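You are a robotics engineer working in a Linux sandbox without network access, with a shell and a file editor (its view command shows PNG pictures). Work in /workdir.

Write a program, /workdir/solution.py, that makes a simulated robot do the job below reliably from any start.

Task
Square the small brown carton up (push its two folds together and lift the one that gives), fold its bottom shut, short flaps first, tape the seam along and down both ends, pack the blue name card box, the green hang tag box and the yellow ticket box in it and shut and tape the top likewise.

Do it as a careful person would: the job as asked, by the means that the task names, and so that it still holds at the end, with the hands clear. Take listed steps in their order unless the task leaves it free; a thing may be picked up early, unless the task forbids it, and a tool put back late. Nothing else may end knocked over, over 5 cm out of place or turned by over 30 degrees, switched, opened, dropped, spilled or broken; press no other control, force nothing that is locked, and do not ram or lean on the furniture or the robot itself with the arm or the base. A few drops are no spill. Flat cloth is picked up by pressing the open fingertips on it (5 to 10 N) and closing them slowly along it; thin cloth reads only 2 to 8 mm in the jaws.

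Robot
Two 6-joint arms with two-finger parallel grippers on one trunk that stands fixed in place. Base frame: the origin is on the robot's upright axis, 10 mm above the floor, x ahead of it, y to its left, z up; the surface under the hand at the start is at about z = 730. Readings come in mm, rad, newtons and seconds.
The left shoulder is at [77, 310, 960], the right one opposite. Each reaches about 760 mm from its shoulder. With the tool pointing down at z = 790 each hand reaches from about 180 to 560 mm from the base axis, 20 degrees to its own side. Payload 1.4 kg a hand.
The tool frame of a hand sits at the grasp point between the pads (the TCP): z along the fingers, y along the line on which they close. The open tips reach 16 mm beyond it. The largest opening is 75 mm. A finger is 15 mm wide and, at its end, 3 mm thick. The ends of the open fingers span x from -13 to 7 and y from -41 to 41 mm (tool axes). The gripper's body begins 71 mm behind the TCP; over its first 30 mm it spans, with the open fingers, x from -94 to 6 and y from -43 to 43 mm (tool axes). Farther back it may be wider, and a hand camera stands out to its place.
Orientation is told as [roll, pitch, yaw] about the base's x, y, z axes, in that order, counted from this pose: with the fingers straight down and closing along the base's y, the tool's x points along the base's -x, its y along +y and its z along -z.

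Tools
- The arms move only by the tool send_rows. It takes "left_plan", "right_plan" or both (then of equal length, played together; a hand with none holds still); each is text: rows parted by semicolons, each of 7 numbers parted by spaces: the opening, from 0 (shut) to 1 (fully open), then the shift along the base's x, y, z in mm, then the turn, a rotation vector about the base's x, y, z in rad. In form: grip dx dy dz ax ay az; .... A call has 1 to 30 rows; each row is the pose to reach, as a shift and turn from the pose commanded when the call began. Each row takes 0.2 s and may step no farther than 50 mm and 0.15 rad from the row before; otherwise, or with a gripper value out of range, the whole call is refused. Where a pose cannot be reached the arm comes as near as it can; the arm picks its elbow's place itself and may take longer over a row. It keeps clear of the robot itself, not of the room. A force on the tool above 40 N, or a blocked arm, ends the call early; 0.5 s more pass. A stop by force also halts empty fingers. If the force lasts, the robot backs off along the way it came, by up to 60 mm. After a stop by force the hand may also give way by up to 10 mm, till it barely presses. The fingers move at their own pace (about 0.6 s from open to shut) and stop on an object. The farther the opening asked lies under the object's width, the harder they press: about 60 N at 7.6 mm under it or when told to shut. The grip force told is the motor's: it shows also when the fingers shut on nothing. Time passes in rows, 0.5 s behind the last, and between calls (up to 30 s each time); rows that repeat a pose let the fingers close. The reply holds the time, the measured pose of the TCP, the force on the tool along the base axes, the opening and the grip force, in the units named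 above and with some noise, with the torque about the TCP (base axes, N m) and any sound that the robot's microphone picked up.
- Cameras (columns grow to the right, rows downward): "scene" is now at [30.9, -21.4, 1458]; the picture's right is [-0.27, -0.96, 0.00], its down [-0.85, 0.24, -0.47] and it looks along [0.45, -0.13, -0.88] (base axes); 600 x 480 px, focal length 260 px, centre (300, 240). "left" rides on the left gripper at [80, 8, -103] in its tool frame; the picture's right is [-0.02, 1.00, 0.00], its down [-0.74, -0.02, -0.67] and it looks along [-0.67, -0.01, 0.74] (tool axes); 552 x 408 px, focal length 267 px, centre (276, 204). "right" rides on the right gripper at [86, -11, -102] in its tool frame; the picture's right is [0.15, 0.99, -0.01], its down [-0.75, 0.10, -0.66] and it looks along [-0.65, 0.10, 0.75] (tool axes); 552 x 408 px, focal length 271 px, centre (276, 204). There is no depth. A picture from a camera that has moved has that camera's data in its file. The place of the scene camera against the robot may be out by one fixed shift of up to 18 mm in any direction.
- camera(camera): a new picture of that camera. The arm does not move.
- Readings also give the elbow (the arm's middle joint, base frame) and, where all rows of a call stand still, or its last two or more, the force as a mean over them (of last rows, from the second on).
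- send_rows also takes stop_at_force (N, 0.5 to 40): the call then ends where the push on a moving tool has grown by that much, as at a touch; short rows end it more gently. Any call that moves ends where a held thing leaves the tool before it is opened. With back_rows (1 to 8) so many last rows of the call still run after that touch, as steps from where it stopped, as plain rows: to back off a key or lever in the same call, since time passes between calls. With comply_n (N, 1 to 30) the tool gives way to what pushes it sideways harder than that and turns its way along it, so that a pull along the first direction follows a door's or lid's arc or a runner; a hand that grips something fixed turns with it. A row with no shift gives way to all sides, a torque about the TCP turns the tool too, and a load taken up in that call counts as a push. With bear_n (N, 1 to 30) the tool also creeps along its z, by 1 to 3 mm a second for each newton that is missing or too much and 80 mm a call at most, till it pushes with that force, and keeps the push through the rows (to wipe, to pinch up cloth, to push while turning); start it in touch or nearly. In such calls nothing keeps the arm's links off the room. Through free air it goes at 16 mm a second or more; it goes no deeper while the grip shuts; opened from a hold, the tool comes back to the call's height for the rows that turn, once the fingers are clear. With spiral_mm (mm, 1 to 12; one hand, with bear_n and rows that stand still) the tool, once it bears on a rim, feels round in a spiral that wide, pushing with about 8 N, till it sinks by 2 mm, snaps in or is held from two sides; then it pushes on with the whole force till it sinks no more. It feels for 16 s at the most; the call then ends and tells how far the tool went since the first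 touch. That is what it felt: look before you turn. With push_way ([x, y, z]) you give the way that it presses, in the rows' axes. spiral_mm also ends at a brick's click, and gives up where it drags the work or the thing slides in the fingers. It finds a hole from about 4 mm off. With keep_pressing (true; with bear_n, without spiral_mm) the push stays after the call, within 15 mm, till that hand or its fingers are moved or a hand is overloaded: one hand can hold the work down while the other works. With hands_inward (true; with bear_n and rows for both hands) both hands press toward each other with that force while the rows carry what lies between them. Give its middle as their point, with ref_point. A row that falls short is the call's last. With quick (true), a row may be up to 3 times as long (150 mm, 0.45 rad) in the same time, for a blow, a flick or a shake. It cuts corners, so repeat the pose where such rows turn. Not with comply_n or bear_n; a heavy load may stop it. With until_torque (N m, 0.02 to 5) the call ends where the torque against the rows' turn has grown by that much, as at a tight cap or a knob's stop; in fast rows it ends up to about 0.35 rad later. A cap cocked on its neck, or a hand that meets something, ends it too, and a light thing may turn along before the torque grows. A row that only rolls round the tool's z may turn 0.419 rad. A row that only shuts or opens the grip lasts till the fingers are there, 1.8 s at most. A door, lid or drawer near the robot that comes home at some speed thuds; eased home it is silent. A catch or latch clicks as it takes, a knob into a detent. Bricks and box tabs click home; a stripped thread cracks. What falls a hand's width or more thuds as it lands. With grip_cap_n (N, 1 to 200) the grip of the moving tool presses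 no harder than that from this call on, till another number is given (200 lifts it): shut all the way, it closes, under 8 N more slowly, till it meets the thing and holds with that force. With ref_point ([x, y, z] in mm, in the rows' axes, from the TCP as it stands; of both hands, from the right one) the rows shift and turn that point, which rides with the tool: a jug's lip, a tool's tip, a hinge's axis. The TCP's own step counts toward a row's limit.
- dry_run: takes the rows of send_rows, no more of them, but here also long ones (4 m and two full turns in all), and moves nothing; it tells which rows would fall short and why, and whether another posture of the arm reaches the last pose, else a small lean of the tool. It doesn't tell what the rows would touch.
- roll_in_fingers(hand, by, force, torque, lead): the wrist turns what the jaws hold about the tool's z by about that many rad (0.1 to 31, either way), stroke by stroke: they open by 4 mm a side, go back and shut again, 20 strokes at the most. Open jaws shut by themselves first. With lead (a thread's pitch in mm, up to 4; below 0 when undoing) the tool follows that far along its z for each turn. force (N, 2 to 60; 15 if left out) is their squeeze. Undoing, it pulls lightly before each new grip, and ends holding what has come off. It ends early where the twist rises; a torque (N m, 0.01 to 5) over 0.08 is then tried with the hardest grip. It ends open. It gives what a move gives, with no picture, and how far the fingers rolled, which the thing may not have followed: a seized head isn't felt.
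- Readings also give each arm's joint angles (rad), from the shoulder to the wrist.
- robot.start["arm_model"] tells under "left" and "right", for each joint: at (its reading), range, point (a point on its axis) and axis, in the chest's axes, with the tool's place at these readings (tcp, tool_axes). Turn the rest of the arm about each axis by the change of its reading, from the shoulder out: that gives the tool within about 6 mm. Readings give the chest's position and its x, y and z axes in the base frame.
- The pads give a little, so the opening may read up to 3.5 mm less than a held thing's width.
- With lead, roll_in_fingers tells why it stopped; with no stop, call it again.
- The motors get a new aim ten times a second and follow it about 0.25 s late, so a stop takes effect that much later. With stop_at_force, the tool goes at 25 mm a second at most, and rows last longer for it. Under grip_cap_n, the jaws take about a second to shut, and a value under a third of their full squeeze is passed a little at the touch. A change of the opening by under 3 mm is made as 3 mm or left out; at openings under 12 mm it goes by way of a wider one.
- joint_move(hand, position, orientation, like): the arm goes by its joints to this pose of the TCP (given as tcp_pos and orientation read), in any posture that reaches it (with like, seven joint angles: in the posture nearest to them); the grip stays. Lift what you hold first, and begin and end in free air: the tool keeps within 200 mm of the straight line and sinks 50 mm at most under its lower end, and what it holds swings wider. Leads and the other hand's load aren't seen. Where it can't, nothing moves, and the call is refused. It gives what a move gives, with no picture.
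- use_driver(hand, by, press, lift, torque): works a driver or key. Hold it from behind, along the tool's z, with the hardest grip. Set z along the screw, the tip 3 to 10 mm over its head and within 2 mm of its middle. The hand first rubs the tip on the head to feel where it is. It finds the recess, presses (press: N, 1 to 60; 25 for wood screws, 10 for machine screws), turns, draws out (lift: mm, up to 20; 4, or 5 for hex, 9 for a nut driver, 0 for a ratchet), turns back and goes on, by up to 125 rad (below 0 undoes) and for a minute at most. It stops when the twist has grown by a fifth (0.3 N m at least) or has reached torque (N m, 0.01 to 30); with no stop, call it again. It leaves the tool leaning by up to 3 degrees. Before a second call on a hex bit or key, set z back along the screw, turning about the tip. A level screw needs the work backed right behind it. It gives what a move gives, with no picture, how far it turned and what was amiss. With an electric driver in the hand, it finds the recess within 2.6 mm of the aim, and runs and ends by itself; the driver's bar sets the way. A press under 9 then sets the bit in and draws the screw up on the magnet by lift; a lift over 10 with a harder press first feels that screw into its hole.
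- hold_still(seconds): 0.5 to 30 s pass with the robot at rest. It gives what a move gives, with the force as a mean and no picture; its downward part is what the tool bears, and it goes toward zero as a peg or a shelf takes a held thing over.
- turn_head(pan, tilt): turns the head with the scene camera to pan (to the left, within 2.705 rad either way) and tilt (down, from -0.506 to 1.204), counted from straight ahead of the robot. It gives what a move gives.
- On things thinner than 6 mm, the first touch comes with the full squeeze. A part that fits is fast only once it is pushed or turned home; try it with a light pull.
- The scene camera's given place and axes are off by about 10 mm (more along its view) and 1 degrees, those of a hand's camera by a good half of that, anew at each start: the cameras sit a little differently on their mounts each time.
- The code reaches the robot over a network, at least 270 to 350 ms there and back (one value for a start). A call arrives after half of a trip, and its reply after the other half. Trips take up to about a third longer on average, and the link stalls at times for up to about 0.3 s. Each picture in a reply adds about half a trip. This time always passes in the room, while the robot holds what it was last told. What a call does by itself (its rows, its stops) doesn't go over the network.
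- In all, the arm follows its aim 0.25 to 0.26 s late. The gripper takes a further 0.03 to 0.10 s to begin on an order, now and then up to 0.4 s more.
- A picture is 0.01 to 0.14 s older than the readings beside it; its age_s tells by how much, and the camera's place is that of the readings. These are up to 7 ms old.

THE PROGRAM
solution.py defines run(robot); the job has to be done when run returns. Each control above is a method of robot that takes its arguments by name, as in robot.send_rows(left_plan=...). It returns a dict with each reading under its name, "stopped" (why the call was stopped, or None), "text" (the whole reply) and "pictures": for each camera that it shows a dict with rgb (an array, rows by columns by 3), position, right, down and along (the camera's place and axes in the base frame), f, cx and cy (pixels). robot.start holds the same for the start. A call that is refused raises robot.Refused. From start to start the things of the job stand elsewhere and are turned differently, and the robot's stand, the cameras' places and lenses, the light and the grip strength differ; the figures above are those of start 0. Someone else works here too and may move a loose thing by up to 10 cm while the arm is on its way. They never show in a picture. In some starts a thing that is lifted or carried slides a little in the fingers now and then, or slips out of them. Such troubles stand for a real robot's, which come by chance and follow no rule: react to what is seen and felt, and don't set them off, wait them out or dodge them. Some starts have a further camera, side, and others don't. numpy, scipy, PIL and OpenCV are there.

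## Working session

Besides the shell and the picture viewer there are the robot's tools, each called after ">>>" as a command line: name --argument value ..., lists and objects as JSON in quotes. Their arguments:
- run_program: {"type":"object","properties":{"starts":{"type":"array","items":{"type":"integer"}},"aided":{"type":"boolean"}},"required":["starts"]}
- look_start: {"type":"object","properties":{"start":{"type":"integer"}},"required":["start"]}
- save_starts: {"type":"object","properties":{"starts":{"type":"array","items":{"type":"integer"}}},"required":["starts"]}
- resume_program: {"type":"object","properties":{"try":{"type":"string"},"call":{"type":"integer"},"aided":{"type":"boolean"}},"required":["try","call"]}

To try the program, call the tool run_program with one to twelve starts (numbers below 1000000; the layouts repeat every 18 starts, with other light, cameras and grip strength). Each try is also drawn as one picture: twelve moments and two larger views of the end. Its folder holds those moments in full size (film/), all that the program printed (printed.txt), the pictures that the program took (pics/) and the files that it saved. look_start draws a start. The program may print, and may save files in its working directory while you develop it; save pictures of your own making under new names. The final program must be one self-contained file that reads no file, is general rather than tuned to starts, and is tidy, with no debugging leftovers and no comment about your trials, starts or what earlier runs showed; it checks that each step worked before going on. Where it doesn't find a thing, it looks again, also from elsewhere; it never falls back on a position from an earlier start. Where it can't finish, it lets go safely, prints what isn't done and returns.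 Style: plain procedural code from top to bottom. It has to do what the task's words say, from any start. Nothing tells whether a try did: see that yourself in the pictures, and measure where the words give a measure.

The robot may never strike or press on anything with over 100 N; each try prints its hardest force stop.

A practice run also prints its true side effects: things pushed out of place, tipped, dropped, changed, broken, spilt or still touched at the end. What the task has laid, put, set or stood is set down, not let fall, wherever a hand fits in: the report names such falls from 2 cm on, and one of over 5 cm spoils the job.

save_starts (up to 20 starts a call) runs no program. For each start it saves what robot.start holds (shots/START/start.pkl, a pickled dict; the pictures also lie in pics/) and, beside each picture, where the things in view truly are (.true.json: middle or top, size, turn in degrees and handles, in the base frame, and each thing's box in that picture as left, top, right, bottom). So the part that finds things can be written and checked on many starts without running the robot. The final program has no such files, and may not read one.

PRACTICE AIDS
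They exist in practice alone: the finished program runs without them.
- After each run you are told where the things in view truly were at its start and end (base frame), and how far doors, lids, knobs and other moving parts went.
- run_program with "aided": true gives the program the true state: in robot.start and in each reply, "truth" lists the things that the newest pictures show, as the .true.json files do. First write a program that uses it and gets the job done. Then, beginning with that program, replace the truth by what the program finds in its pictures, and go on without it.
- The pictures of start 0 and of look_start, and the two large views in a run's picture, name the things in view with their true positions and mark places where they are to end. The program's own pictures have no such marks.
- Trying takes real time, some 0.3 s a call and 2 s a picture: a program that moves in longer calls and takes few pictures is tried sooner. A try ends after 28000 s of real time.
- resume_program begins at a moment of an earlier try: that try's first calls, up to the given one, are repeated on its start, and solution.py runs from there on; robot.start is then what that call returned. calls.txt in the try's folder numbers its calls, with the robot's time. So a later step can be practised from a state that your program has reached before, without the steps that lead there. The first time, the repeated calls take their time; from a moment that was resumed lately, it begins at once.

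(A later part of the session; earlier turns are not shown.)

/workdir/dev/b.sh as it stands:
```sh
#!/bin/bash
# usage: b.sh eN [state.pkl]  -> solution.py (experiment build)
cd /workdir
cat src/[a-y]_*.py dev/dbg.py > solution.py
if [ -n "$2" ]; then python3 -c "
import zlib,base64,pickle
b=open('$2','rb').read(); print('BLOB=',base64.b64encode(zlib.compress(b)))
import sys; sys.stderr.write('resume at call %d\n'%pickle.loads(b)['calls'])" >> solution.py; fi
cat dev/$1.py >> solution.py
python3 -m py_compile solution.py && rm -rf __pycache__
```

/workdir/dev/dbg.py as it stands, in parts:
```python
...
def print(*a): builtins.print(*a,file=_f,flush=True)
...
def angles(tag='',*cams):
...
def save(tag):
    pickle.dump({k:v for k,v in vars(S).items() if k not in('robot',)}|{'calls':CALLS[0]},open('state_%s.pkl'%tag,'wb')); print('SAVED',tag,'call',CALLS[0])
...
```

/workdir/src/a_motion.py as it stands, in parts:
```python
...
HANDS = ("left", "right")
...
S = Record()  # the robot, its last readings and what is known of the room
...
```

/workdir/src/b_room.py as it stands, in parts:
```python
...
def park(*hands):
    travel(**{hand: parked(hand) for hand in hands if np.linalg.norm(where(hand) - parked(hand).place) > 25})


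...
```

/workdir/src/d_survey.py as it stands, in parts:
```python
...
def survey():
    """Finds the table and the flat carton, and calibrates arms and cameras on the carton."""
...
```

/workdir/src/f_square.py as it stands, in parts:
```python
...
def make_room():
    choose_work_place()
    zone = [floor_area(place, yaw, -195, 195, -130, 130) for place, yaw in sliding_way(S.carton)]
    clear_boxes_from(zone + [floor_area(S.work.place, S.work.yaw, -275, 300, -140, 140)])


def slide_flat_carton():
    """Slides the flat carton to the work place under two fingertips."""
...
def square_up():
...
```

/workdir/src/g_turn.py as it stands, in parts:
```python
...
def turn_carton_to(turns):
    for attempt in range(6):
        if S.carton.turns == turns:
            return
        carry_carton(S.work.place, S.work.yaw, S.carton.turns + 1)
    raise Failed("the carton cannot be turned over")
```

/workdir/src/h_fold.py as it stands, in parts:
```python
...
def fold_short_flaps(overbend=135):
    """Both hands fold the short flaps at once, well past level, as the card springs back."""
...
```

```bash
cd /workdir && cat src/c_sight.py
```

```text
# ---------------------------------------------------------------- fitting outlines to pictures

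CORNERS = np.array([[a, b, c] for a in (-1, 1) for b in (-1, 1) for c in (-1, 1)], float)
TIP_CORNER = TIP + [3, 0, 0]
EDGES = [(axis, np.insert([a, b], axis, 0.0)) for axis in range(3) for a in (-1.0, 1.0) for b in (-1.0, 1.0)]


def corners(solid):
    return solid.middle + (CORNERS * solid.half) @ solid.R.T


def in_sight(view, points, margin=6):
    """Which points lie in the picture and are not hidden by the robot."""
    pixels = project(view, points)
    rays = points - view.place
    length = np.linalg.norm(rays, axis=-1)
    seen = (rays @ view.axes[:, 2] > 40) & (pixels > 3).all(-1) & (pixels < np.array(view.rgb.shape[1::-1]) - 4).all(-1)
    for ball in np.vstack(view.arms):
        d = ball[:3] - view.place
        if d @ d > 75 ** 2:
            along = rays @ d / length
            seen &= (along < 0) | (along > length + ball[3]) | (d @ d - along ** 2 > (ball[3] + margin) ** 2)
    if view.place[2] > 880:
        seen &= view.place[0] + rays[..., 0] * np.minimum(1, (view.place[2] - 870) / np.maximum(-rays[..., 2], 1)) > 168
    return seen


def silhouette(view, solids):
    mask = np.zeros(view.rgb.shape[:2], np.uint8)
    for solid in solids:
        pixels = np.clip(project(view, corners(solid)), -3000, 3000)
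        cv2.fillConvexPoly(mask, cv2.convexHull(np.round(pixels * 16).astype(np.int32)), 1, shift=4)
    return mask.astype(np.float32)


def outline(view, solids, spacing=6):
    """Points on the visible outline of the solids: solid's number, place in its axes, pixel, outward normal."""
    number, local, normals = [], [], []
    for i, solid in enumerate(solids):
        eye = (view.place - solid.middle) @ solid.R
        for axis, signs in EDGES:
            if np.sum(signs * eye > solid.half) == 1 and solid.half[axis] > 6:
                count = max(2, int(2 * solid.half[axis] / spacing))
                points = signs + np.outer(np.linspace(-1, 1, count + 2)[1:-1], np.eye(3)[axis])
                out = cross(np.eye(3)[axis], signs * solid.half - eye)
                out = (solid.R @ out * np.sign(out @ signs)) @ view.axes
                number += [i] * count
                local += list(points)
                normals += [unit(out[:2])] * count
    number, local, normals = np.array(number), np.array(local), np.array(normals)
    points = placed(solids, number, local)
    pixels = project(view, points)
    beside = sample(silhouette(view, solids), pixels[:, None] + normals[:, None] * np.array([[2], [3.5], [6]]))
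    keep = (beside.max(1) < 0.5) & in_sight(view, points)
    return number[keep], local[keep], pixels[keep], normals[keep]


def placed(solids, number, local):
    middle, R, half = (np.array([getattr(solid, key) for solid in solids])[number] for key in ("middle", "R", "half"))
    return middle + np.einsum("nij,nj->ni", R, local * half)


def warmth(view):
    """High on brown card; about zero on the table and on anything grey."""
    if not hasattr(view, "warmth"):
        rgb = cv2.GaussianBlur(view.rgb, (0, 0), 0.7) + 12
        view.warmth = np.log(rgb[..., 0] / rgb[..., 2]) * 0.75 + np.log(rgb[..., 0] / rgb[..., 1]) * 0.25
    return view.warmth


def match_outline(view, solids, radius, signal):
    """For each outline point, the place nearby where the signal falls most steeply outward."""
    number, local, pixels, normals = outline(view, solids)
    if not len(number):
        return Record(number=number, local=local, pixels=pixels, normals=normals, expected=0)
    steps = np.arange(-radius - 3, radius + 3.1, 0.5)
    line = pixels[:, None] + normals[:, None] * steps[:, None]
    tangent = normals[:, None, ::-1] * [1, -1]
    profile = np.mean([sample(signal(view), line + k * tangent) for k in (-1.5, 0, 1.5)], 0)
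    fall = -ndimage.gaussian_filter1d(profile, 2, axis=1, order=1)[:, 5:-5] * 7
    steps = steps[5:-5]
    best = 1 + (fall * (1 - 0.4 * (steps / radius) ** 2))[:, 1:-1].argmax(1)
    a, b, c = (fall[np.arange(len(best)), best + k] for k in (-1, 0, 1))
    good = (b > 0.12) & (b >= a) & (b >= c)
    found = pixels + normals * (steps[best] + 0.25 * (c - a) / np.maximum(2 * b - a - c, 1e-6))[:, None]
    return Record(number=number[good], local=local[good], pixels=found[good], normals=normals[good],
                  expected=len(number))


def fit(views, model, start, spread, radii, signal=warmth):
    """Parameters, near the start, at which model(parameters) has the outline that the views show.

    Also gives the share of the outline that is found where the model has it."""
    start, spread = np.array(start, float), np.array(spread, float)

    def misses(z):
        solids = model(start + z * spread)
        return np.concatenate([np.sum((project(view, placed(solids, m.number, m.local)) - m.pixels) * m.normals, 1)
                               for view, m in zip(views, matches)])

    z = np.zeros(len(start))
    for radius in radii:
        solids = model(start + z * spread)
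        matches = [match_outline(view, solids, radius, signal) for view in views]
        miss = misses(z)
        slope = np.column_stack([(misses(z + 0.01 * e) - miss) / 0.01 for e in np.eye(len(z))])
        change = np.zeros(len(z))
        for scale in np.linspace(radius, max(0.5, radius / 5), 6):
            weight = 1 / (1 + ((miss + slope @ change) / scale) ** 2) / (1.5 + scale) ** 2
            change = -np.linalg.solve(slope.T * weight @ slope + np.eye(len(z)), slope.T @ (weight * miss) + z)
        z = z + change
    return start + z * spread, np.sum(np.abs(misses(z)) < 1.5) / max(1, sum(m.expected for m in matches))


# ---------------------------------------------------------------- the carton's shape
# Carton axes: x along the long walls, y from the front wall to the back wall, z toward the bottom flaps.

LENGTH, WIDTH, BOARD, FLAP = 220.0, 140.0, 3.5, 70.5
LONG_HALF, SHORT_HALF = 45.5, 42.0  # half the height of a long wall, of a short wall
FLAT = 2 * DEG
BOTTOM, TOP = 0, 1


def carton_axes(carton):
    return turn(carton.yaw * Z) @ turn((1 - carton.turns) * np.pi / 2 * X)


def panels(carton):
    """The carton resting on the table: for front, right, back and left in turn the wall, bottom flap and top flap."""
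    a, b = LENGTH / 2 * X, WIDTH / 2 * heading(carton.shear)
    hinges = [-a - b, a - b, a + b, b - a, -a - b]
    parts = []
    for k in range(4):
        along, middle = unit(hinges[k + 1] - hinges[k]), (hinges[k] + hinges[k + 1]) / 2
        inward = cross(Z, along)
        middle = middle - BOARD / 2 * inward
        length, half = (WIDTH, SHORT_HALF) if k % 2 else (LENGTH, LONG_HALF)
        parts.append((middle, np.column_stack([along, inward, Z]), [length, BOARD, 2 * half]))
        for end, up in ((BOTTOM, Z), (TOP, -Z)):
            out = np.cos(carton.flaps[end, k]) * up + np.sin(carton.flaps[end, k]) * inward
            parts.append((middle + half * up + FLAP / 2 * out, np.column_stack([along, cross(out, along), out]),
                          [length - 5, BOARD, FLAP]))
    R = carton_axes(carton)
    solids = [block(R @ middle, R @ axes, size) for middle, axes, size in parts]
    bearing_parts = solids if carton.turns % 2 else solids[::3]
    origin = np.r_[carton.place[:2], S.table - min(corners(solid)[:, 2].min() for solid in bearing_parts)]
    return [block(origin + solid.middle, solid.R, 2 * solid.half) for solid in solids]


def carton_with(carton, **values):
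    return Record(**{**vars(carton), **values})


def keep_carton(carton):
    S.carton, S.things["carton"] = carton, panels(carton)


# ---------------------------------------------------------------- finding things on the table

CELL = 3.0
MAP = np.stack(np.meshgrid(np.arange(110, 960, CELL), np.arange(-900, 620, CELL), indexing="ij"), -1)


def colours(rgb, seen=True):
    """Red and blue against green (logs, grey is 0) and brightness."""
    rgb = rgb / S.grey + 2
    return Record(red=np.log(rgb[..., 0] / rgb[..., 1]), blue=np.log(rgb[..., 2] / rgb[..., 1]), light=rgb[..., 1],
                  seen=seen)


def top_view(view, height):
    """The picture laid out on a level plane."""
    points = np.dstack([MAP, np.full(MAP.shape[:2], height)])
    return colours(sample(view.rgb, project(view, points)), in_sight(view, points, 4))


def inland(points):
    """How far these points lie inside the table's edge."""
    cells = np.clip(np.round((points[..., :2] - MAP[0, 0]) / CELL).astype(int), 0, np.array(MAP.shape[:2]) - 1)
    return S.inland[cells[..., 0], cells[..., 1]]


def best_place(layers, yaws, allowed=True):
    """Where a pattern fits best. layers: pairs of a map and a function that gives the pattern's weight at (x, y)."""
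    best = -np.inf, None, None
    reach = max(size for _, _, size in layers)
    x, y = np.meshgrid(*[CELL * np.arange(-int(reach / CELL), int(reach / CELL) + 1)] * 2, indexing="ij")
    for yaw in yaws:
        u, v = np.cos(yaw) * x + np.sin(yaw) * y, np.cos(yaw) * y - np.sin(yaw) * x
        score = 0
        for image, pattern, _ in layers:
            weight = pattern(u, v).astype(np.float32)
            score = score + cv2.filter2D(image.astype(np.float32), -1, weight / weight.sum(),
                                         borderType=cv2.BORDER_CONSTANT) / len(layers)
        score = np.where(allowed, score, -9)
        cell = np.unravel_index(score.argmax(), score.shape)
        if score[cell] > best[0]:
            best = score[cell], np.r_[MAP[cell], 0], yaw
    return best


def patch(x0, x1, y0, y1):
    return lambda x, y: (x > x0) & (x < x1) & (y > y0) & (y < y1)


def is_table(top):
    return top.seen & (top.red < -0.08) & (top.red > -0.33) & (top.blue < -0.02) & (top.blue > -0.33)


def is_card(top):
    return top.seen & (top.red > 0.1) & (top.red < 0.33) & (top.blue < -0.18) & (top.blue > -0.6)


def find_table(view):
    """Takes grey from the robot's base plate, then finds the table's top and the leaflet that stands on it."""
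    plate = np.array([[[x, y, 866] for x in (90, 110, 130) for y in (-130, -90, 60, 100)]], float)
    S.grey = np.median(sample(view.rgb, project(view, plate))[0], 0)
    S.grey /= S.grey[1]
    top = top_view(view, S.table)
    parts, count = ndimage.label(ndimage.binary_opening(is_table(top), iterations=3))
    if not count:
        raise Failed("the table is not seen")
    sizes = np.bincount(parts.ravel())[1:]
    green = np.isin(parts, 1 + np.flatnonzero(sizes > 0.08 * sizes.max()))
    hull = cv2.convexHull(np.argwhere(green)[:, ::-1].astype(np.int32))
    S.inland = CELL * ndimage.distance_transform_edt(cv2.fillConvexPoly(np.zeros(green.shape, np.uint8), hull, 1))
    paper = top.seen & (top.red > -0.06) & (S.inland > 0)
    white = paper & (top.red < 0.09) & (np.abs(top.blue) < 0.14) & (top.light > 0.85 * np.median(top.light[green]))
    score, foot, yaw = best_place([(white, patch(0, 22, -210, 210), 250),
                                   (-1.0 * white, patch(-25, 0, -210, 210), 250),
                                   (paper - 1.0 * is_table(top), patch(0, 110, -210, 210), 250)],
                                  np.arange(-40, 41, 2) * DEG, MAP[..., 0] > 450)
    if score < 0.25:
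        raise Failed("the leaflet is not seen")
    R = turn(yaw * Z)
    slant = R @ turn(LEAFLET_LEAN * Y)
    foot[2] = S.table
    S.things["leaflet"] = [block(foot + slant @ [10, 0, 145], slant, [30, 440, 290]),
                           block(foot + R @ [145, 0, 130], R, [100, 440, 260])]


LEAFLET_LEAN = 20 * DEG


def find_flat_carton(view):
    """The flat carton's place, and its turn but for half a circle."""
    top = top_view(view, S.table + 9)
    score, middle, yaw = best_place([(is_card(top) - 1.0 * is_table(top), patch(-180, 180, -116, 116), 220)],
                                    np.arange(-180, 0, 3) * DEG, S.inland > 30)
    if score < 0.45:
        return None
    return Record(place=middle, yaw=yaw, shear=FLAT, flaps=np.zeros((2, 4)), turns=0)


def refit_carton(views, carton, radii=(8, 5, 3, 2), shear=0.0, flaps=0.0, moved=15):
    """The carton as the views show it; shear and flaps tell how far those angles may have changed."""
    def with_values(v):
        return carton_with(carton, place=np.r_[v[:2], 0], yaw=v[2], shear=v[3], flaps=v[4:].reshape(2, 4))

    values, share = fit(views, lambda v: panels(with_values(v)),
                        np.r_[carton.place[:2], carton.yaw, carton.shear, carton.flaps.ravel()],
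                        np.r_[moved, moved, moved / 150, shear, np.broadcast_to(flaps, (2, 4)).ravel()], radii)
    return with_values(values), share


def drawn_to_card(view, carton):
    """The carton shifted to where its silhouette covers most brown card, and how well it does."""
    card = (2.0 * is_card(colours(view.rgb)) - 1).astype(np.float32)
    for reach in (70, 15):
        shape = silhouette(view, panels(carton))
        x, y, w, h = cv2.boundingRect(shape.astype(np.uint8))
        window = np.pad(card, reach, constant_values=-1)[y:y + h + 2 * reach, x:x + w + 2 * reach]
        _, score, _, best = cv2.minMaxLoc(cv2.matchTemplate(window, shape[y:y + h, x:x + w], cv2.TM_CCORR))
        middle = np.mean([solid.middle for solid in panels(carton)], 0)
        slope = project(view, middle + [X, Y]) - project(view, middle)
        carton = carton_with(carton, place=carton.place + np.r_[np.linalg.solve(slope.T, np.array(best) - reach), 0])
    return carton, score


def slot_darkness(views, carton):
    """How dark the slots between the upper layer's flaps are, where this turn of the flat carton has them."""
    along = heading(carton.yaw)
    rows = np.array([[carton.place + (S.table + 12) * Z + x * along + y * cross(Z, along) for x in np.arange(-56, -23, 2)]
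                     for y in (-105, -90, -75, -60, 60, 75, 90, 105)])
    dips = []
    for view in views:
        light = sample(view.rgb[..., 0], project(view, rows))[in_sight(view, rows).all(1)]
        dips += list(1 - light.min(1) / np.median(light, 1))
    return np.median(dips) if dips else 0


def right_way_round(views, carton):
    return max((carton, carton_with(carton, yaw=wrap(carton.yaw + np.pi))), key=lambda c: slot_darkness(views, c))


def between_fingertips(views, camera):
    """The middle between the open fingertips' near corners, in the camera's axes."""
    eye = Record(place=camera.place, axes=camera.axes, f=views[0].f, centre=views[0].centre)
    light = np.percentile([view.rgb.max(2) for view in views], 65, axis=0)
    steps = np.arange(-30, 30.1, 0.25)
    rays = []
    for side in (-1, 1):
        tip, root = project(eye, TIP_CORNER + [[0, 38.3 * side, 0], [0, 40.3 * side, -20]])
        along = unit(tip - root)
        grid = tip + steps[:, None, None] * along + steps[:, None] * along[::-1] * [-1, 1]
        window = sample(light, grid)
        parts = ndimage.label(window < np.percentile(window, [4, 60]).mean())[0]
        cells = np.argwhere(parts == 1 + np.bincount(parts[:8].ravel(), minlength=2)[1:].argmax())
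        end = cells[:, 0].max()
        pixel = grid[end, int(round(cells[cells[:, 0] > end - 10, 1].mean()))]
        rays.append(np.r_[(pixel - eye.centre) / eye.f, 1])
    depths = np.linalg.lstsq(np.c_[-rays[0], rays[1]], 76.6 * camera.axes[1], rcond=None)[0]
    return depths @ rays / 2


def calibrate(views, carton):
    """Fits the joints' offsets, the cameras' errors and the table's height to views of the flat carton."""
    arm_spread = np.r_[np.array([0.4, 0.4, 0.4, 2.5, 2.5, 2.5]) * DEG, 7, 7, 7, 0.3, 0.3, 0.5, [0.4 * DEG] * 3]
    tips = {hand: between_fingertips([view for view in views if view.name == hand], S.camera[hand]) for hand in HANDS}

    def model(v):
        S.table, S.camera["scene"].error = v[3], v[4:10]
        for hand, part in zip(HANDS, (v[10:25], v[25:40])):
            camera = S.camera[hand]
            misplaced = (TIP_CORNER - camera.place) @ camera.axes - turn(part[12:]) @ tips[hand]
            camera.error = part[9:] + np.r_[misplaced, NONE]
            S.arm[hand].offset, S.arm[hand].shift = part[:6], part[6:9]
        for view in views:
            located(view)
        keep_carton(carton_with(carton, place=np.r_[v[:2], 0], yaw=v[2]))
        return S.things["carton"]

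    return fit(views, model, np.r_[carton.place[:2], carton.yaw, 740, np.zeros(36)],
               np.r_[20, 20, 0.1, 12, 8, 8, 10, [0.8 * DEG] * 3, arm_spread, arm_spread],
               (45, 35, 25, 16, 10, 6, 4, 3, 2))[1]



# ---------------------------------------------------------------- the three boxes

BOX_SIZE = np.array([97.0, 57.5, 34.5])
BOX_COLOURS = {"blue name card box": lambda top: (top.blue > 0.14) & (top.red < -0.1),
               "green hang tag box": lambda top: (top.red + top.blue < -0.55) & (top.red < -0.28),
               "yellow ticket box": lambda top: (top.blue < -0.3 - 1.5 * top.red) & (np.abs(top.red - 0.1) < 0.17)}


def unlike_table(view):
    """Zero on the table, lit or in shadow, and high on all else."""
    if not hasattr(view, "unlike_table"):
        rgb = cv2.GaussianBlur(view.rgb, (0, 0), 0.7) + 2
        tint = np.log(rgb[..., ::2] / rgb[..., 1:2])
        top = top_view(view, S.table)
        table = is_table(top) & (S.inland > 0)
        usual = np.median([top.red[table], top.blue[table]], 1) if table.sum() > 300 else [-0.16, -0.14]
        view.unlike_table = np.clip(2.5 * np.linalg.norm(tint - usual - np.log(S.grey[::2]), axis=2) - 0.1, 0, 0.45)
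    return view.unlike_table


def box_at(values):
    return block([values[0], values[1], S.table + values[5] / 2], turn(values[2] * Z), values[3:])


def spot_box(view, name):
    """Roughly where the view has this box on the table: x, y and turn."""
    top = top_view(view, S.table + 28)
    colour = top.seen & BOX_COLOURS[name](top)
    lid, label = patch(-50, 50, -30, 30), patch(-38, 38, -19, 19)
    white = top.seen & (np.abs(top.red) < 0.1) & (np.abs(top.blue) < 0.2) & ~is_table(top)
    score, middle, yaw = best_place([(colour, lambda x, y: lid(x, y) & ~label(x, y), 60),
                                     ((colour | white) - 1.0 * is_table(top), lid, 60)],
                                    np.arange(0, 180, 6) * DEG,
                                    (S.inland > 0) & (ndimage.uniform_filter(1.0 * colour, 33) > 0.04))
    return np.r_[middle[:2], yaw] if score > 0.4 else None


def refit_box(views, values, radii):
    return fit(views, lambda v: [box_at(v)], np.r_[values[:3], BOX_SIZE], [15, 15, 0.15, 5, 3, 2], radii, unlike_table)


# ---------------------------------------------------------------- the tape gun
# Gun axes: x from the handle to the roller, z along the roller. It lies on its side, z up.

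GUN_HEIGHT = 29.0
HANDLE = block([-89.5, -17, 0], np.eye(3), [124, 22, 28])
ROLL, ROLL_RADIUS, TAPE_WIDTH = np.array([38.0, 9, 0]), 53.0, 48.0
ROLLER, ROLLER_RADIUS = np.array([141.5, -50.5, 0]), 12.0


def redness(view):
    if not hasattr(view, "redness"):
        rgb = cv2.GaussianBlur(view.rgb, (0, 0), 0.7) / S.grey + 4
        view.redness = np.clip(np.log(rgb[..., 0] / rgb[..., 1]), -0.1, 0.5)
    return view.redness


def gun_parts(place, R):
    """The handle, and the roll as a polygon."""
    across = 2 * ROLL_RADIUS * np.array([np.cos(np.pi / 16), np.sin(np.pi / 16)]) * 1.01
    roll = [block(place + R @ ROLL, R @ turn(k * np.pi / 8 * Z), [*across, TAPE_WIDTH]) for k in range(8)]
    return [block(place + R @ HANDLE.middle, R @ HANDLE.R, 2 * HANDLE.half), *roll]


def gun_lying(values):
    return np.r_[values[:2], S.table + GUN_HEIGHT], turn(values[2] * Z)


def spot_gun(view):
    """Roughly where the view has the gun on the table: x, y and turn."""
    top = top_view(view, S.table + 42)
    red = top.seen & (top.red > 0.58)
    orange = top.seen & ~red & (top.red > 0.2) & (top.blue < -0.4)

    def ring(inner, outer):
        return lambda x, y: np.abs(2 * np.hypot(x - ROLL[0], y - ROLL[1]) - inner - outer) <= outer - inner

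    score, middle, yaw = best_place([(red, patch(-150, -30, -27, -7), 160), (red, ring(0, 33), 160),
                                     (orange, ring(40, 53), 160)], np.arange(-180, 180, 4) * DEG,
                                    ndimage.binary_dilation(S.inland > 0, iterations=30))
    return np.r_[middle[:2], yaw] if score > 0.5 else None


def refit_gun(views, values, radii):
    return fit(views, lambda v: gun_parts(*gun_lying(v)), values, [15, 15, 0.15], radii, redness)
```

```bash
cd /workdir && cat src/d_survey.py src/e_boxes.py src/f_square.py
```

```text
# ---------------------------------------------------------------- looking round

def survey():
    """Finds the table and the flat carton, and calibrates arms and cameras on the carton."""
    learn_cameras()
    S.table = 740.0
    S.things = {"leaflet": [block([720, -200, 870], np.eye(3), [200, 900, 270])]}
    park(*HANDS)
    S.now = S.robot.turn_head(pan=-0.15, tilt=1.05)
    views = [look("scene")]
    find_table(views[0])
    carton = right_way_round(views, refit_carton(views, find_flat_carton(views[0]))[0])
    keep_carton(carton)
    for hand in HANDS:
        for goal in viewpoints(hand, carton.place + S.table * Z, 7):
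            travel(**{hand: goal})
            views.append(look(hand))
        park(hand)
    calibrate(views, carton)
    for hand in HANDS:
        S.arm[hand].goal = aim(where(hand), true_pose(hand)[1], OPEN)
    view = look("scene")
    find_table(view)
    note_loose_things(view)


def note_box(views, name):
    """Looks for a box in the first view, measures it in all, and tells whether it was found."""
    rough = spot_box(views[0], name)
    if rough is None:
        return False
    values, share = refit_box(views, rough, (8, 5, 3, 2) if views[0].name in HANDS else (4, 3, 2))
    if share > 0.3:
        S.things[name] = [box_at(values)]
    return share > 0.3


def keep_gun(values):
    S.gun = values
    place, R = gun_lying(values)
    S.things["gun"] = [gun_parts(place, R)[0], block(place + R @ [25, 9, 0], R, [130, 106, 58]),
                       block(place + R @ [115, -32, 0], R, [80, 64, 58])]


def note_gun(views):
    rough = spot_gun(views[0])
    if rough is not None:
        keep_gun(refit_gun(views, rough, (8, 5, 3, 2) if views[0].name in HANDS else (4, 3, 2))[0])
    return rough is not None


def note_loose_things(view):
    for name in BOX_COLOURS:
        note_box([view], name)
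    note_gun([view])


def locate_carton(guesses, **freedom):
    """With the arms out of the way, finds which of the guesses the carton is like, and where it is."""
    park(*HANDS)
    view = look("scene")
    rough = [drawn_to_card(view, carton_with(guess, yaw=guess.yaw + change * DEG))
             for guess in guesses for change in range(-45, 46, 15)]
    rough = [carton for carton, _ in sorted(rough, key=lambda pair: -pair[1])[:3]]
    carton, share = max((refit_carton([view], guess, **freedom) for guess in guesses[:1] + rough), key=lambda pair: pair[1])
    if share < 0.3:
        raise Failed("the carton is not as it should be")
    keep_carton(carton)
    return carton

# ---------------------------------------------------------------- handling the boxes

BOX_GRIP, BOX_WEIGHT = 20, 1.8


def box_grasps(box):
    """Ways to take a box across its width, the upright ones first."""
    return [aim(np.r_[box.middle[:2], S.table + 19], tool_axes(np.sin(tilt) * side - np.cos(tilt) * Z, side), OPEN,
                point=np.array([0, 0, 6.0]))
            for tilt in np.array([0, -10, 10, -20, 20, -30]) * DEG for side in (box.R[:, 0], -box.R[:, 0])]


def carried_to(goal, solid, middle, R):
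    """The goal that goes along when the solid is put at this middle with these axes."""
    change = R @ solid.R.T
    return changed(goal, place=middle + change @ (goal.place - solid.middle), R=change @ goal.R)


def take_up(hand, solids, weight):
    """From now on the arm bears this weight and keeps these solids clear too."""
    p, R = true_pose(hand)
    S.arm[hand].load = weight, (solids[0].middle - p) @ R
    S.arm[hand].carried = np.vstack([np.c_[(corners(solid) - p) @ R, np.zeros(8)] for solid in solids])


def let_go(hand):
    S.arm[hand].load, S.arm[hand].carried = (0.0, NONE), []


def look_over_box(name):
    box = S.things[name][0]
    for goal in viewpoints("left", box.middle, 3, (200, 260), 55 * DEG)[::-1] or viewpoints("left", box.middle, 2):
        travel(left=goal)
        if note_box([look("left")], name):
            return S.things[name][0]
    raise Failed(f"the {name} is not found")


def draw_box_nearer(name):
    box = S.things[name][0]
    back = unit(([60, 300, 0] - box.middle) * [1, 1, 0])
    top = box.middle + box.half[2] * Z
    above, touch = easiest("left", ([aim(top + 40 * Z, R), aim(top, R)] for tilt in np.arange(30, 71, 10) * DEG
                                    for R in [tool_axes(-np.sin(tilt) * back - np.cos(tilt) * Z, cross(Z, back))]), name)
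    travel(left=above)
    move(8, left=[touch, changed(touch, push=-7 * Z), changed(touch, 110 * back, push=3 * back - 7 * Z),
                  changed(touch, 105 * back), changed(above, 105 * back)])
    S.things[name] = [block(box.middle + 100 * back, box.R, 2 * box.half)]


def move_box(name, middle, yaw):
    """Puts a box elsewhere on the table."""
    for attempt in range(5):
        box = look_over_box(name)
        plans = [[changed(g, 75 * Z), g, changed(put, 75 * Z), put] for g in box_grasps(box) for half in (0, np.pi)
                 for put in [carried_to(g, box, np.r_[middle[:2], box.middle[2]], turn((yaw + half) * Z))]]
        above, grasp, over, put = plan = easiest("left", plans, name)
        if reach_margin("left", plan) < 3 * DEG:
            draw_box_nearer(name)
            continue
        travel(left=above)
        move(12, left=changed(grasp, 32 * Z))
        settle("left", within=2)
        move(8, left=grasp)
        move(options=dict(grip_cap_n=BOX_GRIP), left=[changed(grasp, opening=0)] * 7)
        del S.things[name]
        take_up("left", [box], BOX_WEIGHT)
        move(15, left=changed(above, opening=0))
        travel(25, left=changed(over, opening=0))
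        move(10, left=changed(put, -Z, opening=0))
        let_go("left")
        move(15, left=[put, put, put, over])
        S.things[name] = [block(np.r_[middle[:2], box.middle[2]], turn(yaw * Z), 2 * box.half)]
        return


def clear_boxes_from(zone):
    """Moves each box that lies in the zone, a list of solids, to the nearest free place within easy reach."""
    shoulder = np.array([60, 300, S.table + 15])
    places = np.c_[MAP[::4, ::4].reshape(-1, 2), np.full(MAP[::4, ::4, 0].size, shoulder[2])]
    radius = np.linalg.norm(places - shoulder, axis=1)
    ends = places + np.array([-22, 22])[:, None, None] * (places - shoulder) / radius[:, None]
    for name in sorted(BOX_COLOURS, key=lambda name: -S.things[name][0].middle[1]):
        box = S.things[name][0]
        if min(distances(np.vstack([corners(box), box.middle]), solid).min() for solid in zone) > 0:
            continue
        room = np.min([distances(ends, solid) - 72 for solid in obstacles(name)]
                      + [distances(ends, solid) - 42 for solid in zone] + [inland(ends) - 48], axis=(0, 1))
        room = np.min([room, radius - 260, 560 - radius, places[:, 0] - 290], axis=0)
        best = np.argmin(np.linalg.norm(places - box.middle, axis=1) - 20 * np.minimum(room, 0))
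        move_box(name, places[best], bearing(places[best] - shoulder))

# ---------------------------------------------------------------- squaring the carton up

def leaning(inward, tilt, pitch=0):
    """Fingers that close along a level direction and lean that way by tilt, and away from the robot by pitch."""
    ahead = cross(Z, inward) * np.sign(-inward[1])
    down = np.sin(pitch * DEG) * ahead - np.cos(pitch * DEG) * Z
    return tool_axes(np.sin(tilt * DEG) * inward + np.cos(tilt * DEG) * down, -ahead)


def floor_area(place, yaw, x0, x1, y0, y1):
    R = turn(yaw * Z)
    return block(np.r_[place[:2], S.table + 30] + R @ [(x0 + x1) / 2, (y0 + y1) / 2, 0], R, [x1 - x0, y1 - y0, 60])


def rim(solid):
    """Points round a solid's foot."""
    loop = corners(solid)[[0, 2, 6, 4, 0]] + 10 * Z
    return np.vstack([np.linspace(a, b, 10) for a, b in zip(loop, loop[1:])])


def room_round(solid):
    points = rim(solid)
    return min(distances(points, part).min() for part in S.things["leaflet"] + S.things["gun"])


def choose_work_place():
    """Where the carton is to stand: on the table, facing the robot, in reach of both arms and clear of all else."""
    def cost(place):
        yaw = bearing(place) - np.pi / 2
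        room = [inland(rim(floor_area(place, yaw, -115, 115, -75, 75))).min() - 25, inland(place) - 100,
                room_round(floor_area(place, yaw, -115, 255, -116, 116)) - 30,
                room_round(floor_area(place, yaw, 250, 340, -30, 100)) - 15]
        return np.linalg.norm((place - [420, -70, 0]) * [1, 0.6, 0]) - 5 * np.minimum(room, 0).sum()

    place = min((np.array([x, y, 0.0]) for x in range(380, 531, 10) for y in range(-120, 41, 10)), key=cost)
    S.work = Record(place=place, yaw=bearing(place) - np.pi / 2)


def sliding_way(carton):
    """The flat carton's poses on its way to the work place."""
    end = S.work.place + WIDTH / 2 * heading(S.work.yaw)
    swing = wrap(S.work.yaw - carton.yaw)
    shifts = sorted((np.array([x, y, 0.0]) for x in range(-120, 61, 15) for y in range(-60, 151, 15)), key=np.linalg.norm)
    way = []
    for part in np.linspace(0, 1, 2 + int(abs(swing) / (12 * DEG)))[1:-1]:
        place, yaw = carton.place + part * (end - carton.place), carton.yaw + part * swing
        free = (shift for shift in shifts if room_round(floor_area(place + shift, yaw, -182, 182, -116, 116)) > 25)
        way.append((place + next(free, NONE), yaw))
    return way + [(end, carton.yaw + swing)]


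def make_room():
    choose_work_place()
    zone = [floor_area(place, yaw, -195, 195, -130, 130) for place, yaw in sliding_way(S.carton)]
    clear_boxes_from(zone + [floor_area(S.work.place, S.work.yaw, -275, 300, -140, 140)])


def slide_flat_carton():
    """Slides the flat carton to the work place under two fingertips."""
    for stroke in range(9):
        carton = locate_carton([S.carton])
        way = [(carton.place, carton.yaw)] + sliding_way(carton)[:5]
        if len(way) == 2 and np.linalg.norm(way[1][0] - carton.place) < 18 and abs(way[1][1] - carton.yaw) < 6 * DEG:
            return
        swing = way[-1][1] - carton.yaw
        paths = {}
        for hand in HANDS:
            spots = np.array([place + (S.table + 9) * Z - SIDE[hand] * 92 * heading(S.work.yaw + yaw - carton.yaw - swing / 2)
                              for place, yaw in way])
            drags = [NONE] + [3 * unit(step + 1e-6) for step in np.diff(spots, axis=0)]
            paths[hand] = easiest(hand, ([aim(spot, leaning(SIDE[hand] * heading(S.work.yaw), 20, pitch), push=drag - 5 * Z)
                                          for spot, drag in zip(spots, drags)] for pitch in (0, 15, -15, 30, 45)), "carton")
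        travel(**{hand: changed(path[0], 50 * Z, push=NONE) for hand, path in paths.items()})
        move(10, **{hand: [changed(path[0], push=NONE), path[0]] for hand, path in paths.items()})
        move(7, **{hand: path[1:] for hand, path in paths.items()})
        move(12, **{hand: [changed(path[-1], up * Z, push=NONE) for up in (0, 50)] for hand, path in paths.items()})
    raise Failed("the flat carton does not slide to the work place")


def raise_fold(carton, height, overbend):
    """The left fingertips stop the left fold; the right ones push the other toward it, lift it and take it over."""
    u, start = heading(carton.yaw), carton.shear / DEG
    hinge = carton.place + (LENGTH - WIDTH * np.cos(carton.shear)) / 2 * u + S.table * Z
    lower_finger = TIP + [0, -12, 0]

    def fold(angle):
        return hinge + (WIDTH + 1) * (np.cos(angle * DEG) * u + np.sin(angle * DEG) * Z) + (height - 5) * Z

    def pusher(angle, pitch):
        return aim(fold(angle), leaning(-u, np.interp(angle, [0, 45, 90, 130], [38, 48, 42, 36]), pitch), 24,
                   point=lower_finger)

    pitch = max((0, 8, 16, 24), key=lambda p: min(0.15, reach_margin("right", [pusher(a, p) for a in (0, 45, 90, 135)])))
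    stop = easiest("left", ([aim(hinge - (LENGTH + 14) * u, leaning(u, 38, p))] for p in (0, 8, 16, 24)), "carton")[0]
    ready = changed(pusher(start, pitch), 16 * u)
    travel(left=changed(stop, 40 * Z - 10 * u), right=changed(ready, 35 * Z + 10 * u))
    move(8, left=changed(stop, 8 * Z), right=changed(ready, 4 * Z))
    settle(*HANDS, within=2)
    move(4, left=[changed(stop, -2 * Z), changed(stop, -2 * Z, push=-8 * Z)])
    stop = changed(stop, place=where("left"))
    if start < 5:
        down = changed(ready, -(height + 2) * Z)
        move(4, right=[down, changed(down, push=-3 * Z)])
        hinge[2] = where("right", lower_finger)[2]
        ready = changed(pusher(start, pitch), 16 * u)
    move(4, right=ready)
    settle("right", within=1.2)
    hinge += u * ((stop.place - hinge) @ u + LENGTH + 4)
    move(3, right=changed(pusher(start, pitch), -8 * u))

    def squeeze(angle, force, down=0):
        line = unit(fold(angle) - stop.place)
        return changed(stop, push=force * line * [1, 1, 0] - 8 * Z), changed(pusher(angle, pitch), push=-force * line - down * Z)

    def go(*stages):
        left, right = zip(*(squeeze(*stage) for stage in stages))
        move(5, left=list(left), right=list(right))

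    def need(angle):
        return np.interp(angle, [6, 12, 25, 40, 55, 70, 85], [26, 22, 15, 10, 7, 5, 4])

    if start < 5:
        go((2, 8), (4.5, 16), (6, 24), (7.5, 26))
    go((max(start, 10), need(start) / 1.1),
       *[(a, need(a), np.interp(a, [60, 85], [0, 5])) for a in (15, 25, 40, 55, 70, 85) if a > start])
    move(10, left=[stop, changed(stop, 15 * Z - 20 * u), changed(stop, 120 * Z - 120 * u)])
    move(7, right=[squeeze(a, 1, 6)[1] for a in np.linspace(95, overbend, 5)])
    move(7, right=[squeeze(a, 0, down)[1] for a, down in ((115, 3), (100, 1), (88, 0))]
         + [changed(pusher(88, pitch), 40 * u + 30 * Z)])
    return hinge - LENGTH / 2 * u


def square_up():
    overbend = 135
    for height in (6.5, 8.5, 5, 7.5, 10, 6):
        carton = S.carton
        front = raise_fold(carton, height, overbend) * [1, 1, 0]
        guesses = [carton_with(carton, shear=shear, place=front + WIDTH / 2 * np.cos(shear) * heading(carton.yaw))
                   for shear in np.array([88, 2, 20, 40, 60, 110]) * DEG]
        keep_carton(guesses[0])
        shear = locate_carton(guesses, shear=0.2).shear / DEG
        if shear > 84:
            return
        if shear > 70:
            overbend += 89 - shear
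    raise Failed("the carton does not stay square")
```

```bash
cd /workdir && cat src/g_turn.py src/h_fold.py dev/e8.py dev/e9.py dev/show.sh dev/o.sh
```

```text
# ---------------------------------------------------------------- turning the carton over

def moved(solids, about, shift, change):
    return [block(about + shift + change @ (solid.middle - about), change @ solid.R, 2 * solid.half) for solid in solids]


def middle_of(carton):
    return np.mean([wall.middle for wall in panels(carton)[::3]], 0)


def still_held(carton, lift):
    """Whether the scene camera sees the carton where the hands should have it."""
    solids, middle = panels(carton), middle_of(carton)
    off, share = fit([look("scene")], lambda v: moved(solids, middle, v[:3] + lift * Z, turn(v[3:])), np.zeros(6),
                     [6, 6, 4, 0.04, 0.04, 0.04], (8, 5, 3, 2))
    print("   held", off / [1, 1, 1, DEG, DEG, DEG], share, np.linalg.norm(where('left', TIP_CORNER) - where('right', TIP_CORNER)))
    return share > 0.35 and np.linalg.norm(off[:3]) < 16 and np.linalg.norm(off[3:]) < 9 * DEG


def carry_carton(place, yaw, turns):
    """Takes the carton by its end walls between both hands' fingertips, turns it and sets it down."""
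    carton = carton_with(S.carton, shear=np.pi / 2)
    u, lift = heading(carton.yaw), 12
    stages = [carton_with(carton, place=carton.place + part * (place - carton.place),
                          yaw=carton.yaw + part * wrap(yaw - carton.yaw), turns=carton.turns + part * (turns - carton.turns))
              for part in np.linspace(0, 1, 7)]
    poses = [(middle_of(stage) + up * Z, carton_axes(stage))
             for stage, up in [(carton, 0), *((stage, lift) for stage in stages), (stages[-1], -2)]]
    body = block(*poses[0], NONE)
    higher = 10 * (cross(u, Z) if carton.turns % 2 else Z) * (turns != carton.turns)
    paths = {}
    for hand in HANDS:
        inward = SIDE[hand] * u
        holds = [aim(body.middle + higher - (LENGTH / 2 + BOARD) * inward,
                     tool_axes(np.cos(toe) * inward + np.sin(toe) * ahead, -ahead), 66, point=TIP_CORNER)
                 for toe in np.array([30, 20, 40, 50]) * DEG for pitch in np.array([20, 10, 30, 0, 40, 55, 70]) * DEG
                 for ahead in [turn(-pitch * u) @ cross(Z, u)]]
        path = easiest(hand, ([carried_to(hold, body, *pose) for pose in poses] for hold in holds), "carton")
        paths[hand] = [changed(goal, push=SIDE[hand] * 6 * R[:, 0] + 0.7 * Z) for goal, (_, R) in zip(path, poses)]
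    travel(**{hand: changed(paths[hand][0], -SIDE[hand] * 32 * u, push=NONE) for hand in HANDS})
    settle(*HANDS, within=3)
    move(8, **{hand: [changed(paths[hand][0], push=NONE), *paths[hand][:2]] for hand in HANDS})
    for k, stage in enumerate(stages[1:]):
        move(12, **{hand: paths[hand][k + 2] for hand in HANDS})
        if not still_held(stage, lift):
            break
    else:
        move(4, **{hand: paths[hand][-1] for hand in HANDS})
    move(8, **{hand: [changed(S.arm[hand].goal, -SIDE[hand] * out * heading(stage.yaw), push=NONE) for out in (0, 45)]
               for hand in HANDS})
    S.things["carton"] = panels(carton) + panels(stages[-1])
    locate_carton([stages[-1], carton, carton_with(carton, shear=70 * DEG)], shear=0.15)


def turn_carton_to(turns):
    for attempt in range(6):
        if S.carton.turns == turns:
            return
        carry_carton(S.work.place, S.work.yaw, S.carton.turns + 1)
    raise Failed("the carton cannot be turned over")

# ---------------------------------------------------------------- folding the flaps

FRONT, RIGHT, BACK, LEFT = range(4)


def upper_end():
    return BOTTOM if S.carton.turns == 1 else TOP


def on_flap(k, angle, radius):
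    """The place on an upper flap's outer face at this distance from its hinge, and the way that shuts it."""
    wall = panels(S.carton)[3 * k]
    inward, c, s = wall.R[:, 1], np.cos(angle * DEG), np.sin(angle * DEG)
    hinge, way = wall.middle + wall.half[2] * Z + BOARD / 2 * inward, c * inward - s * Z
    return hinge + radius * (c * Z + s * inward) - BOARD * way, way


def set_flaps(ks, angle):
    flaps = S.carton.flaps.copy()
    flaps[upper_end(), ks] = angle * DEG
    keep_carton(carton_with(S.carton, flaps=flaps))


def fold_short_flaps(overbend=135):
    """Both hands fold the short flaps at once, well past level, as the card springs back."""
    u = heading(S.carton.yaw)

    def pusher(hand, angle, pitch, force):
        place, way = on_flap(LEFT if hand == "left" else RIGHT, angle, 50)
        return aim(place - way, leaning(SIDE[hand] * u, np.interp(angle, [0, 90], [42, 20]), pitch), push=force * way)

    angles_ = [0, 15, 30, 45, 60, 75, 90, 105, 120, overbend]
    paths = {hand: easiest(hand, ([pusher(hand, a, pitch, min(3, a / 12)) for a in angles_] for pitch in (10, 18, 26, 34)), "carton")
             for hand in HANDS}
    travel(**{hand: changed(paths[hand][0], -SIDE[hand] * 25 * u) for hand in HANDS})
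    settle(*HANDS, within=3)
    for k in (0,3,6,8):
        move(6, **{hand: paths[hand][k:{0:3,3:6,6:8,8:10}[k]] for hand in HANDS}); angles('short','scene')
    move(10, **{hand: [changed(goal, push=NONE) for goal in paths[hand][:-5:-1]] + [changed(paths[hand][6], 100 * Z, push=NONE)] for hand in HANDS})
    set_flaps([LEFT, RIGHT], 90)
def main(robot):
    VERB[0]=0; survey(); print('table',S.table,S.gun,[(n,s[0].middle.round()) for n,s in S.things.items()]); save('survey')
    make_room(); print(S.work,[(n,s[0].middle.round()) for n,s in S.things.items()]); slide_flat_carton(); save('flat'); VERB[0]=1
    square_up(); save('sq')
def main(robot):
    VERB[0]=0; turn_carton_to(1); save('up'); VERB[0]=1
    fold_short_flaps(); park(*HANDS); angles('after','scene'); save('short')
#!/bin/bash
# usage: show.sh cols scale [glob] [skip] ; montage of the last run's pictures -> dev/m1.png
d=${RUN:-$(ls -d /workdir/runs/* | tail -1)}
python3 -c "
import sys,glob; sys.path.insert(0,'/workdir/dev')
from mont import mont
mont(sorted(glob.glob('$d/pics/${3:-*}.png'))[${4:-3:}],'/workdir/dev/m1.png',$1,$2,${CROP:-(50,40,550,380)})"
#!/bin/bash
cut -c1-${W:-200} $(ls -d /workdir/runs/* | tail -1)/out.txt
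```

View /workdir/start0/pics/000_scene.png

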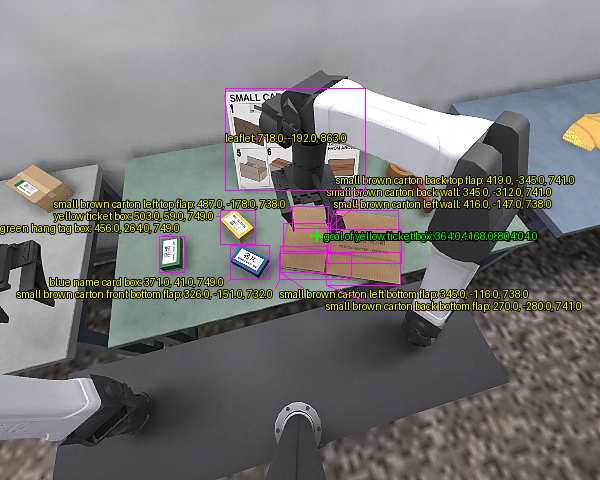

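```bash
cd /workdir && cat > dev/e10.py <<'EOF'
def main(robot):
    VERB[0]=0; survey(); print('table',S.table); save('survey')
    make_room(); print(S.work); slide_flat_carton(); save('flat')
    square_up(); save('sq')
    turn_carton_to(1); save('up')
    fold_short_flaps(); park(*HANDS); angles('after','scene'); save('short')
EOF
sed -i 's/return share > 0.35 and/return share > 0.25 and/; s/for attempt in range(6):/for attempt in range(3):/' src/g_turn.py
cat > dev/o.sh <<'EOF'
#!/bin/bash
# prints out.txt of all tries of the last run (or run number $1)
n=${1:-$(ls -d /workdir/runs/* | tail -1 | sed 's/.*\/\([0-9]*\)_.*/\1/')}
for d in /workdir/runs/${n}*; do echo "== $(basename $d)"; grep -E "${G:-.}" $d/out.txt | tail -${T:-200} | cut -c1-${W:-200}; done
EOF
dev/b.sh e10
```

```text
(no output)
```

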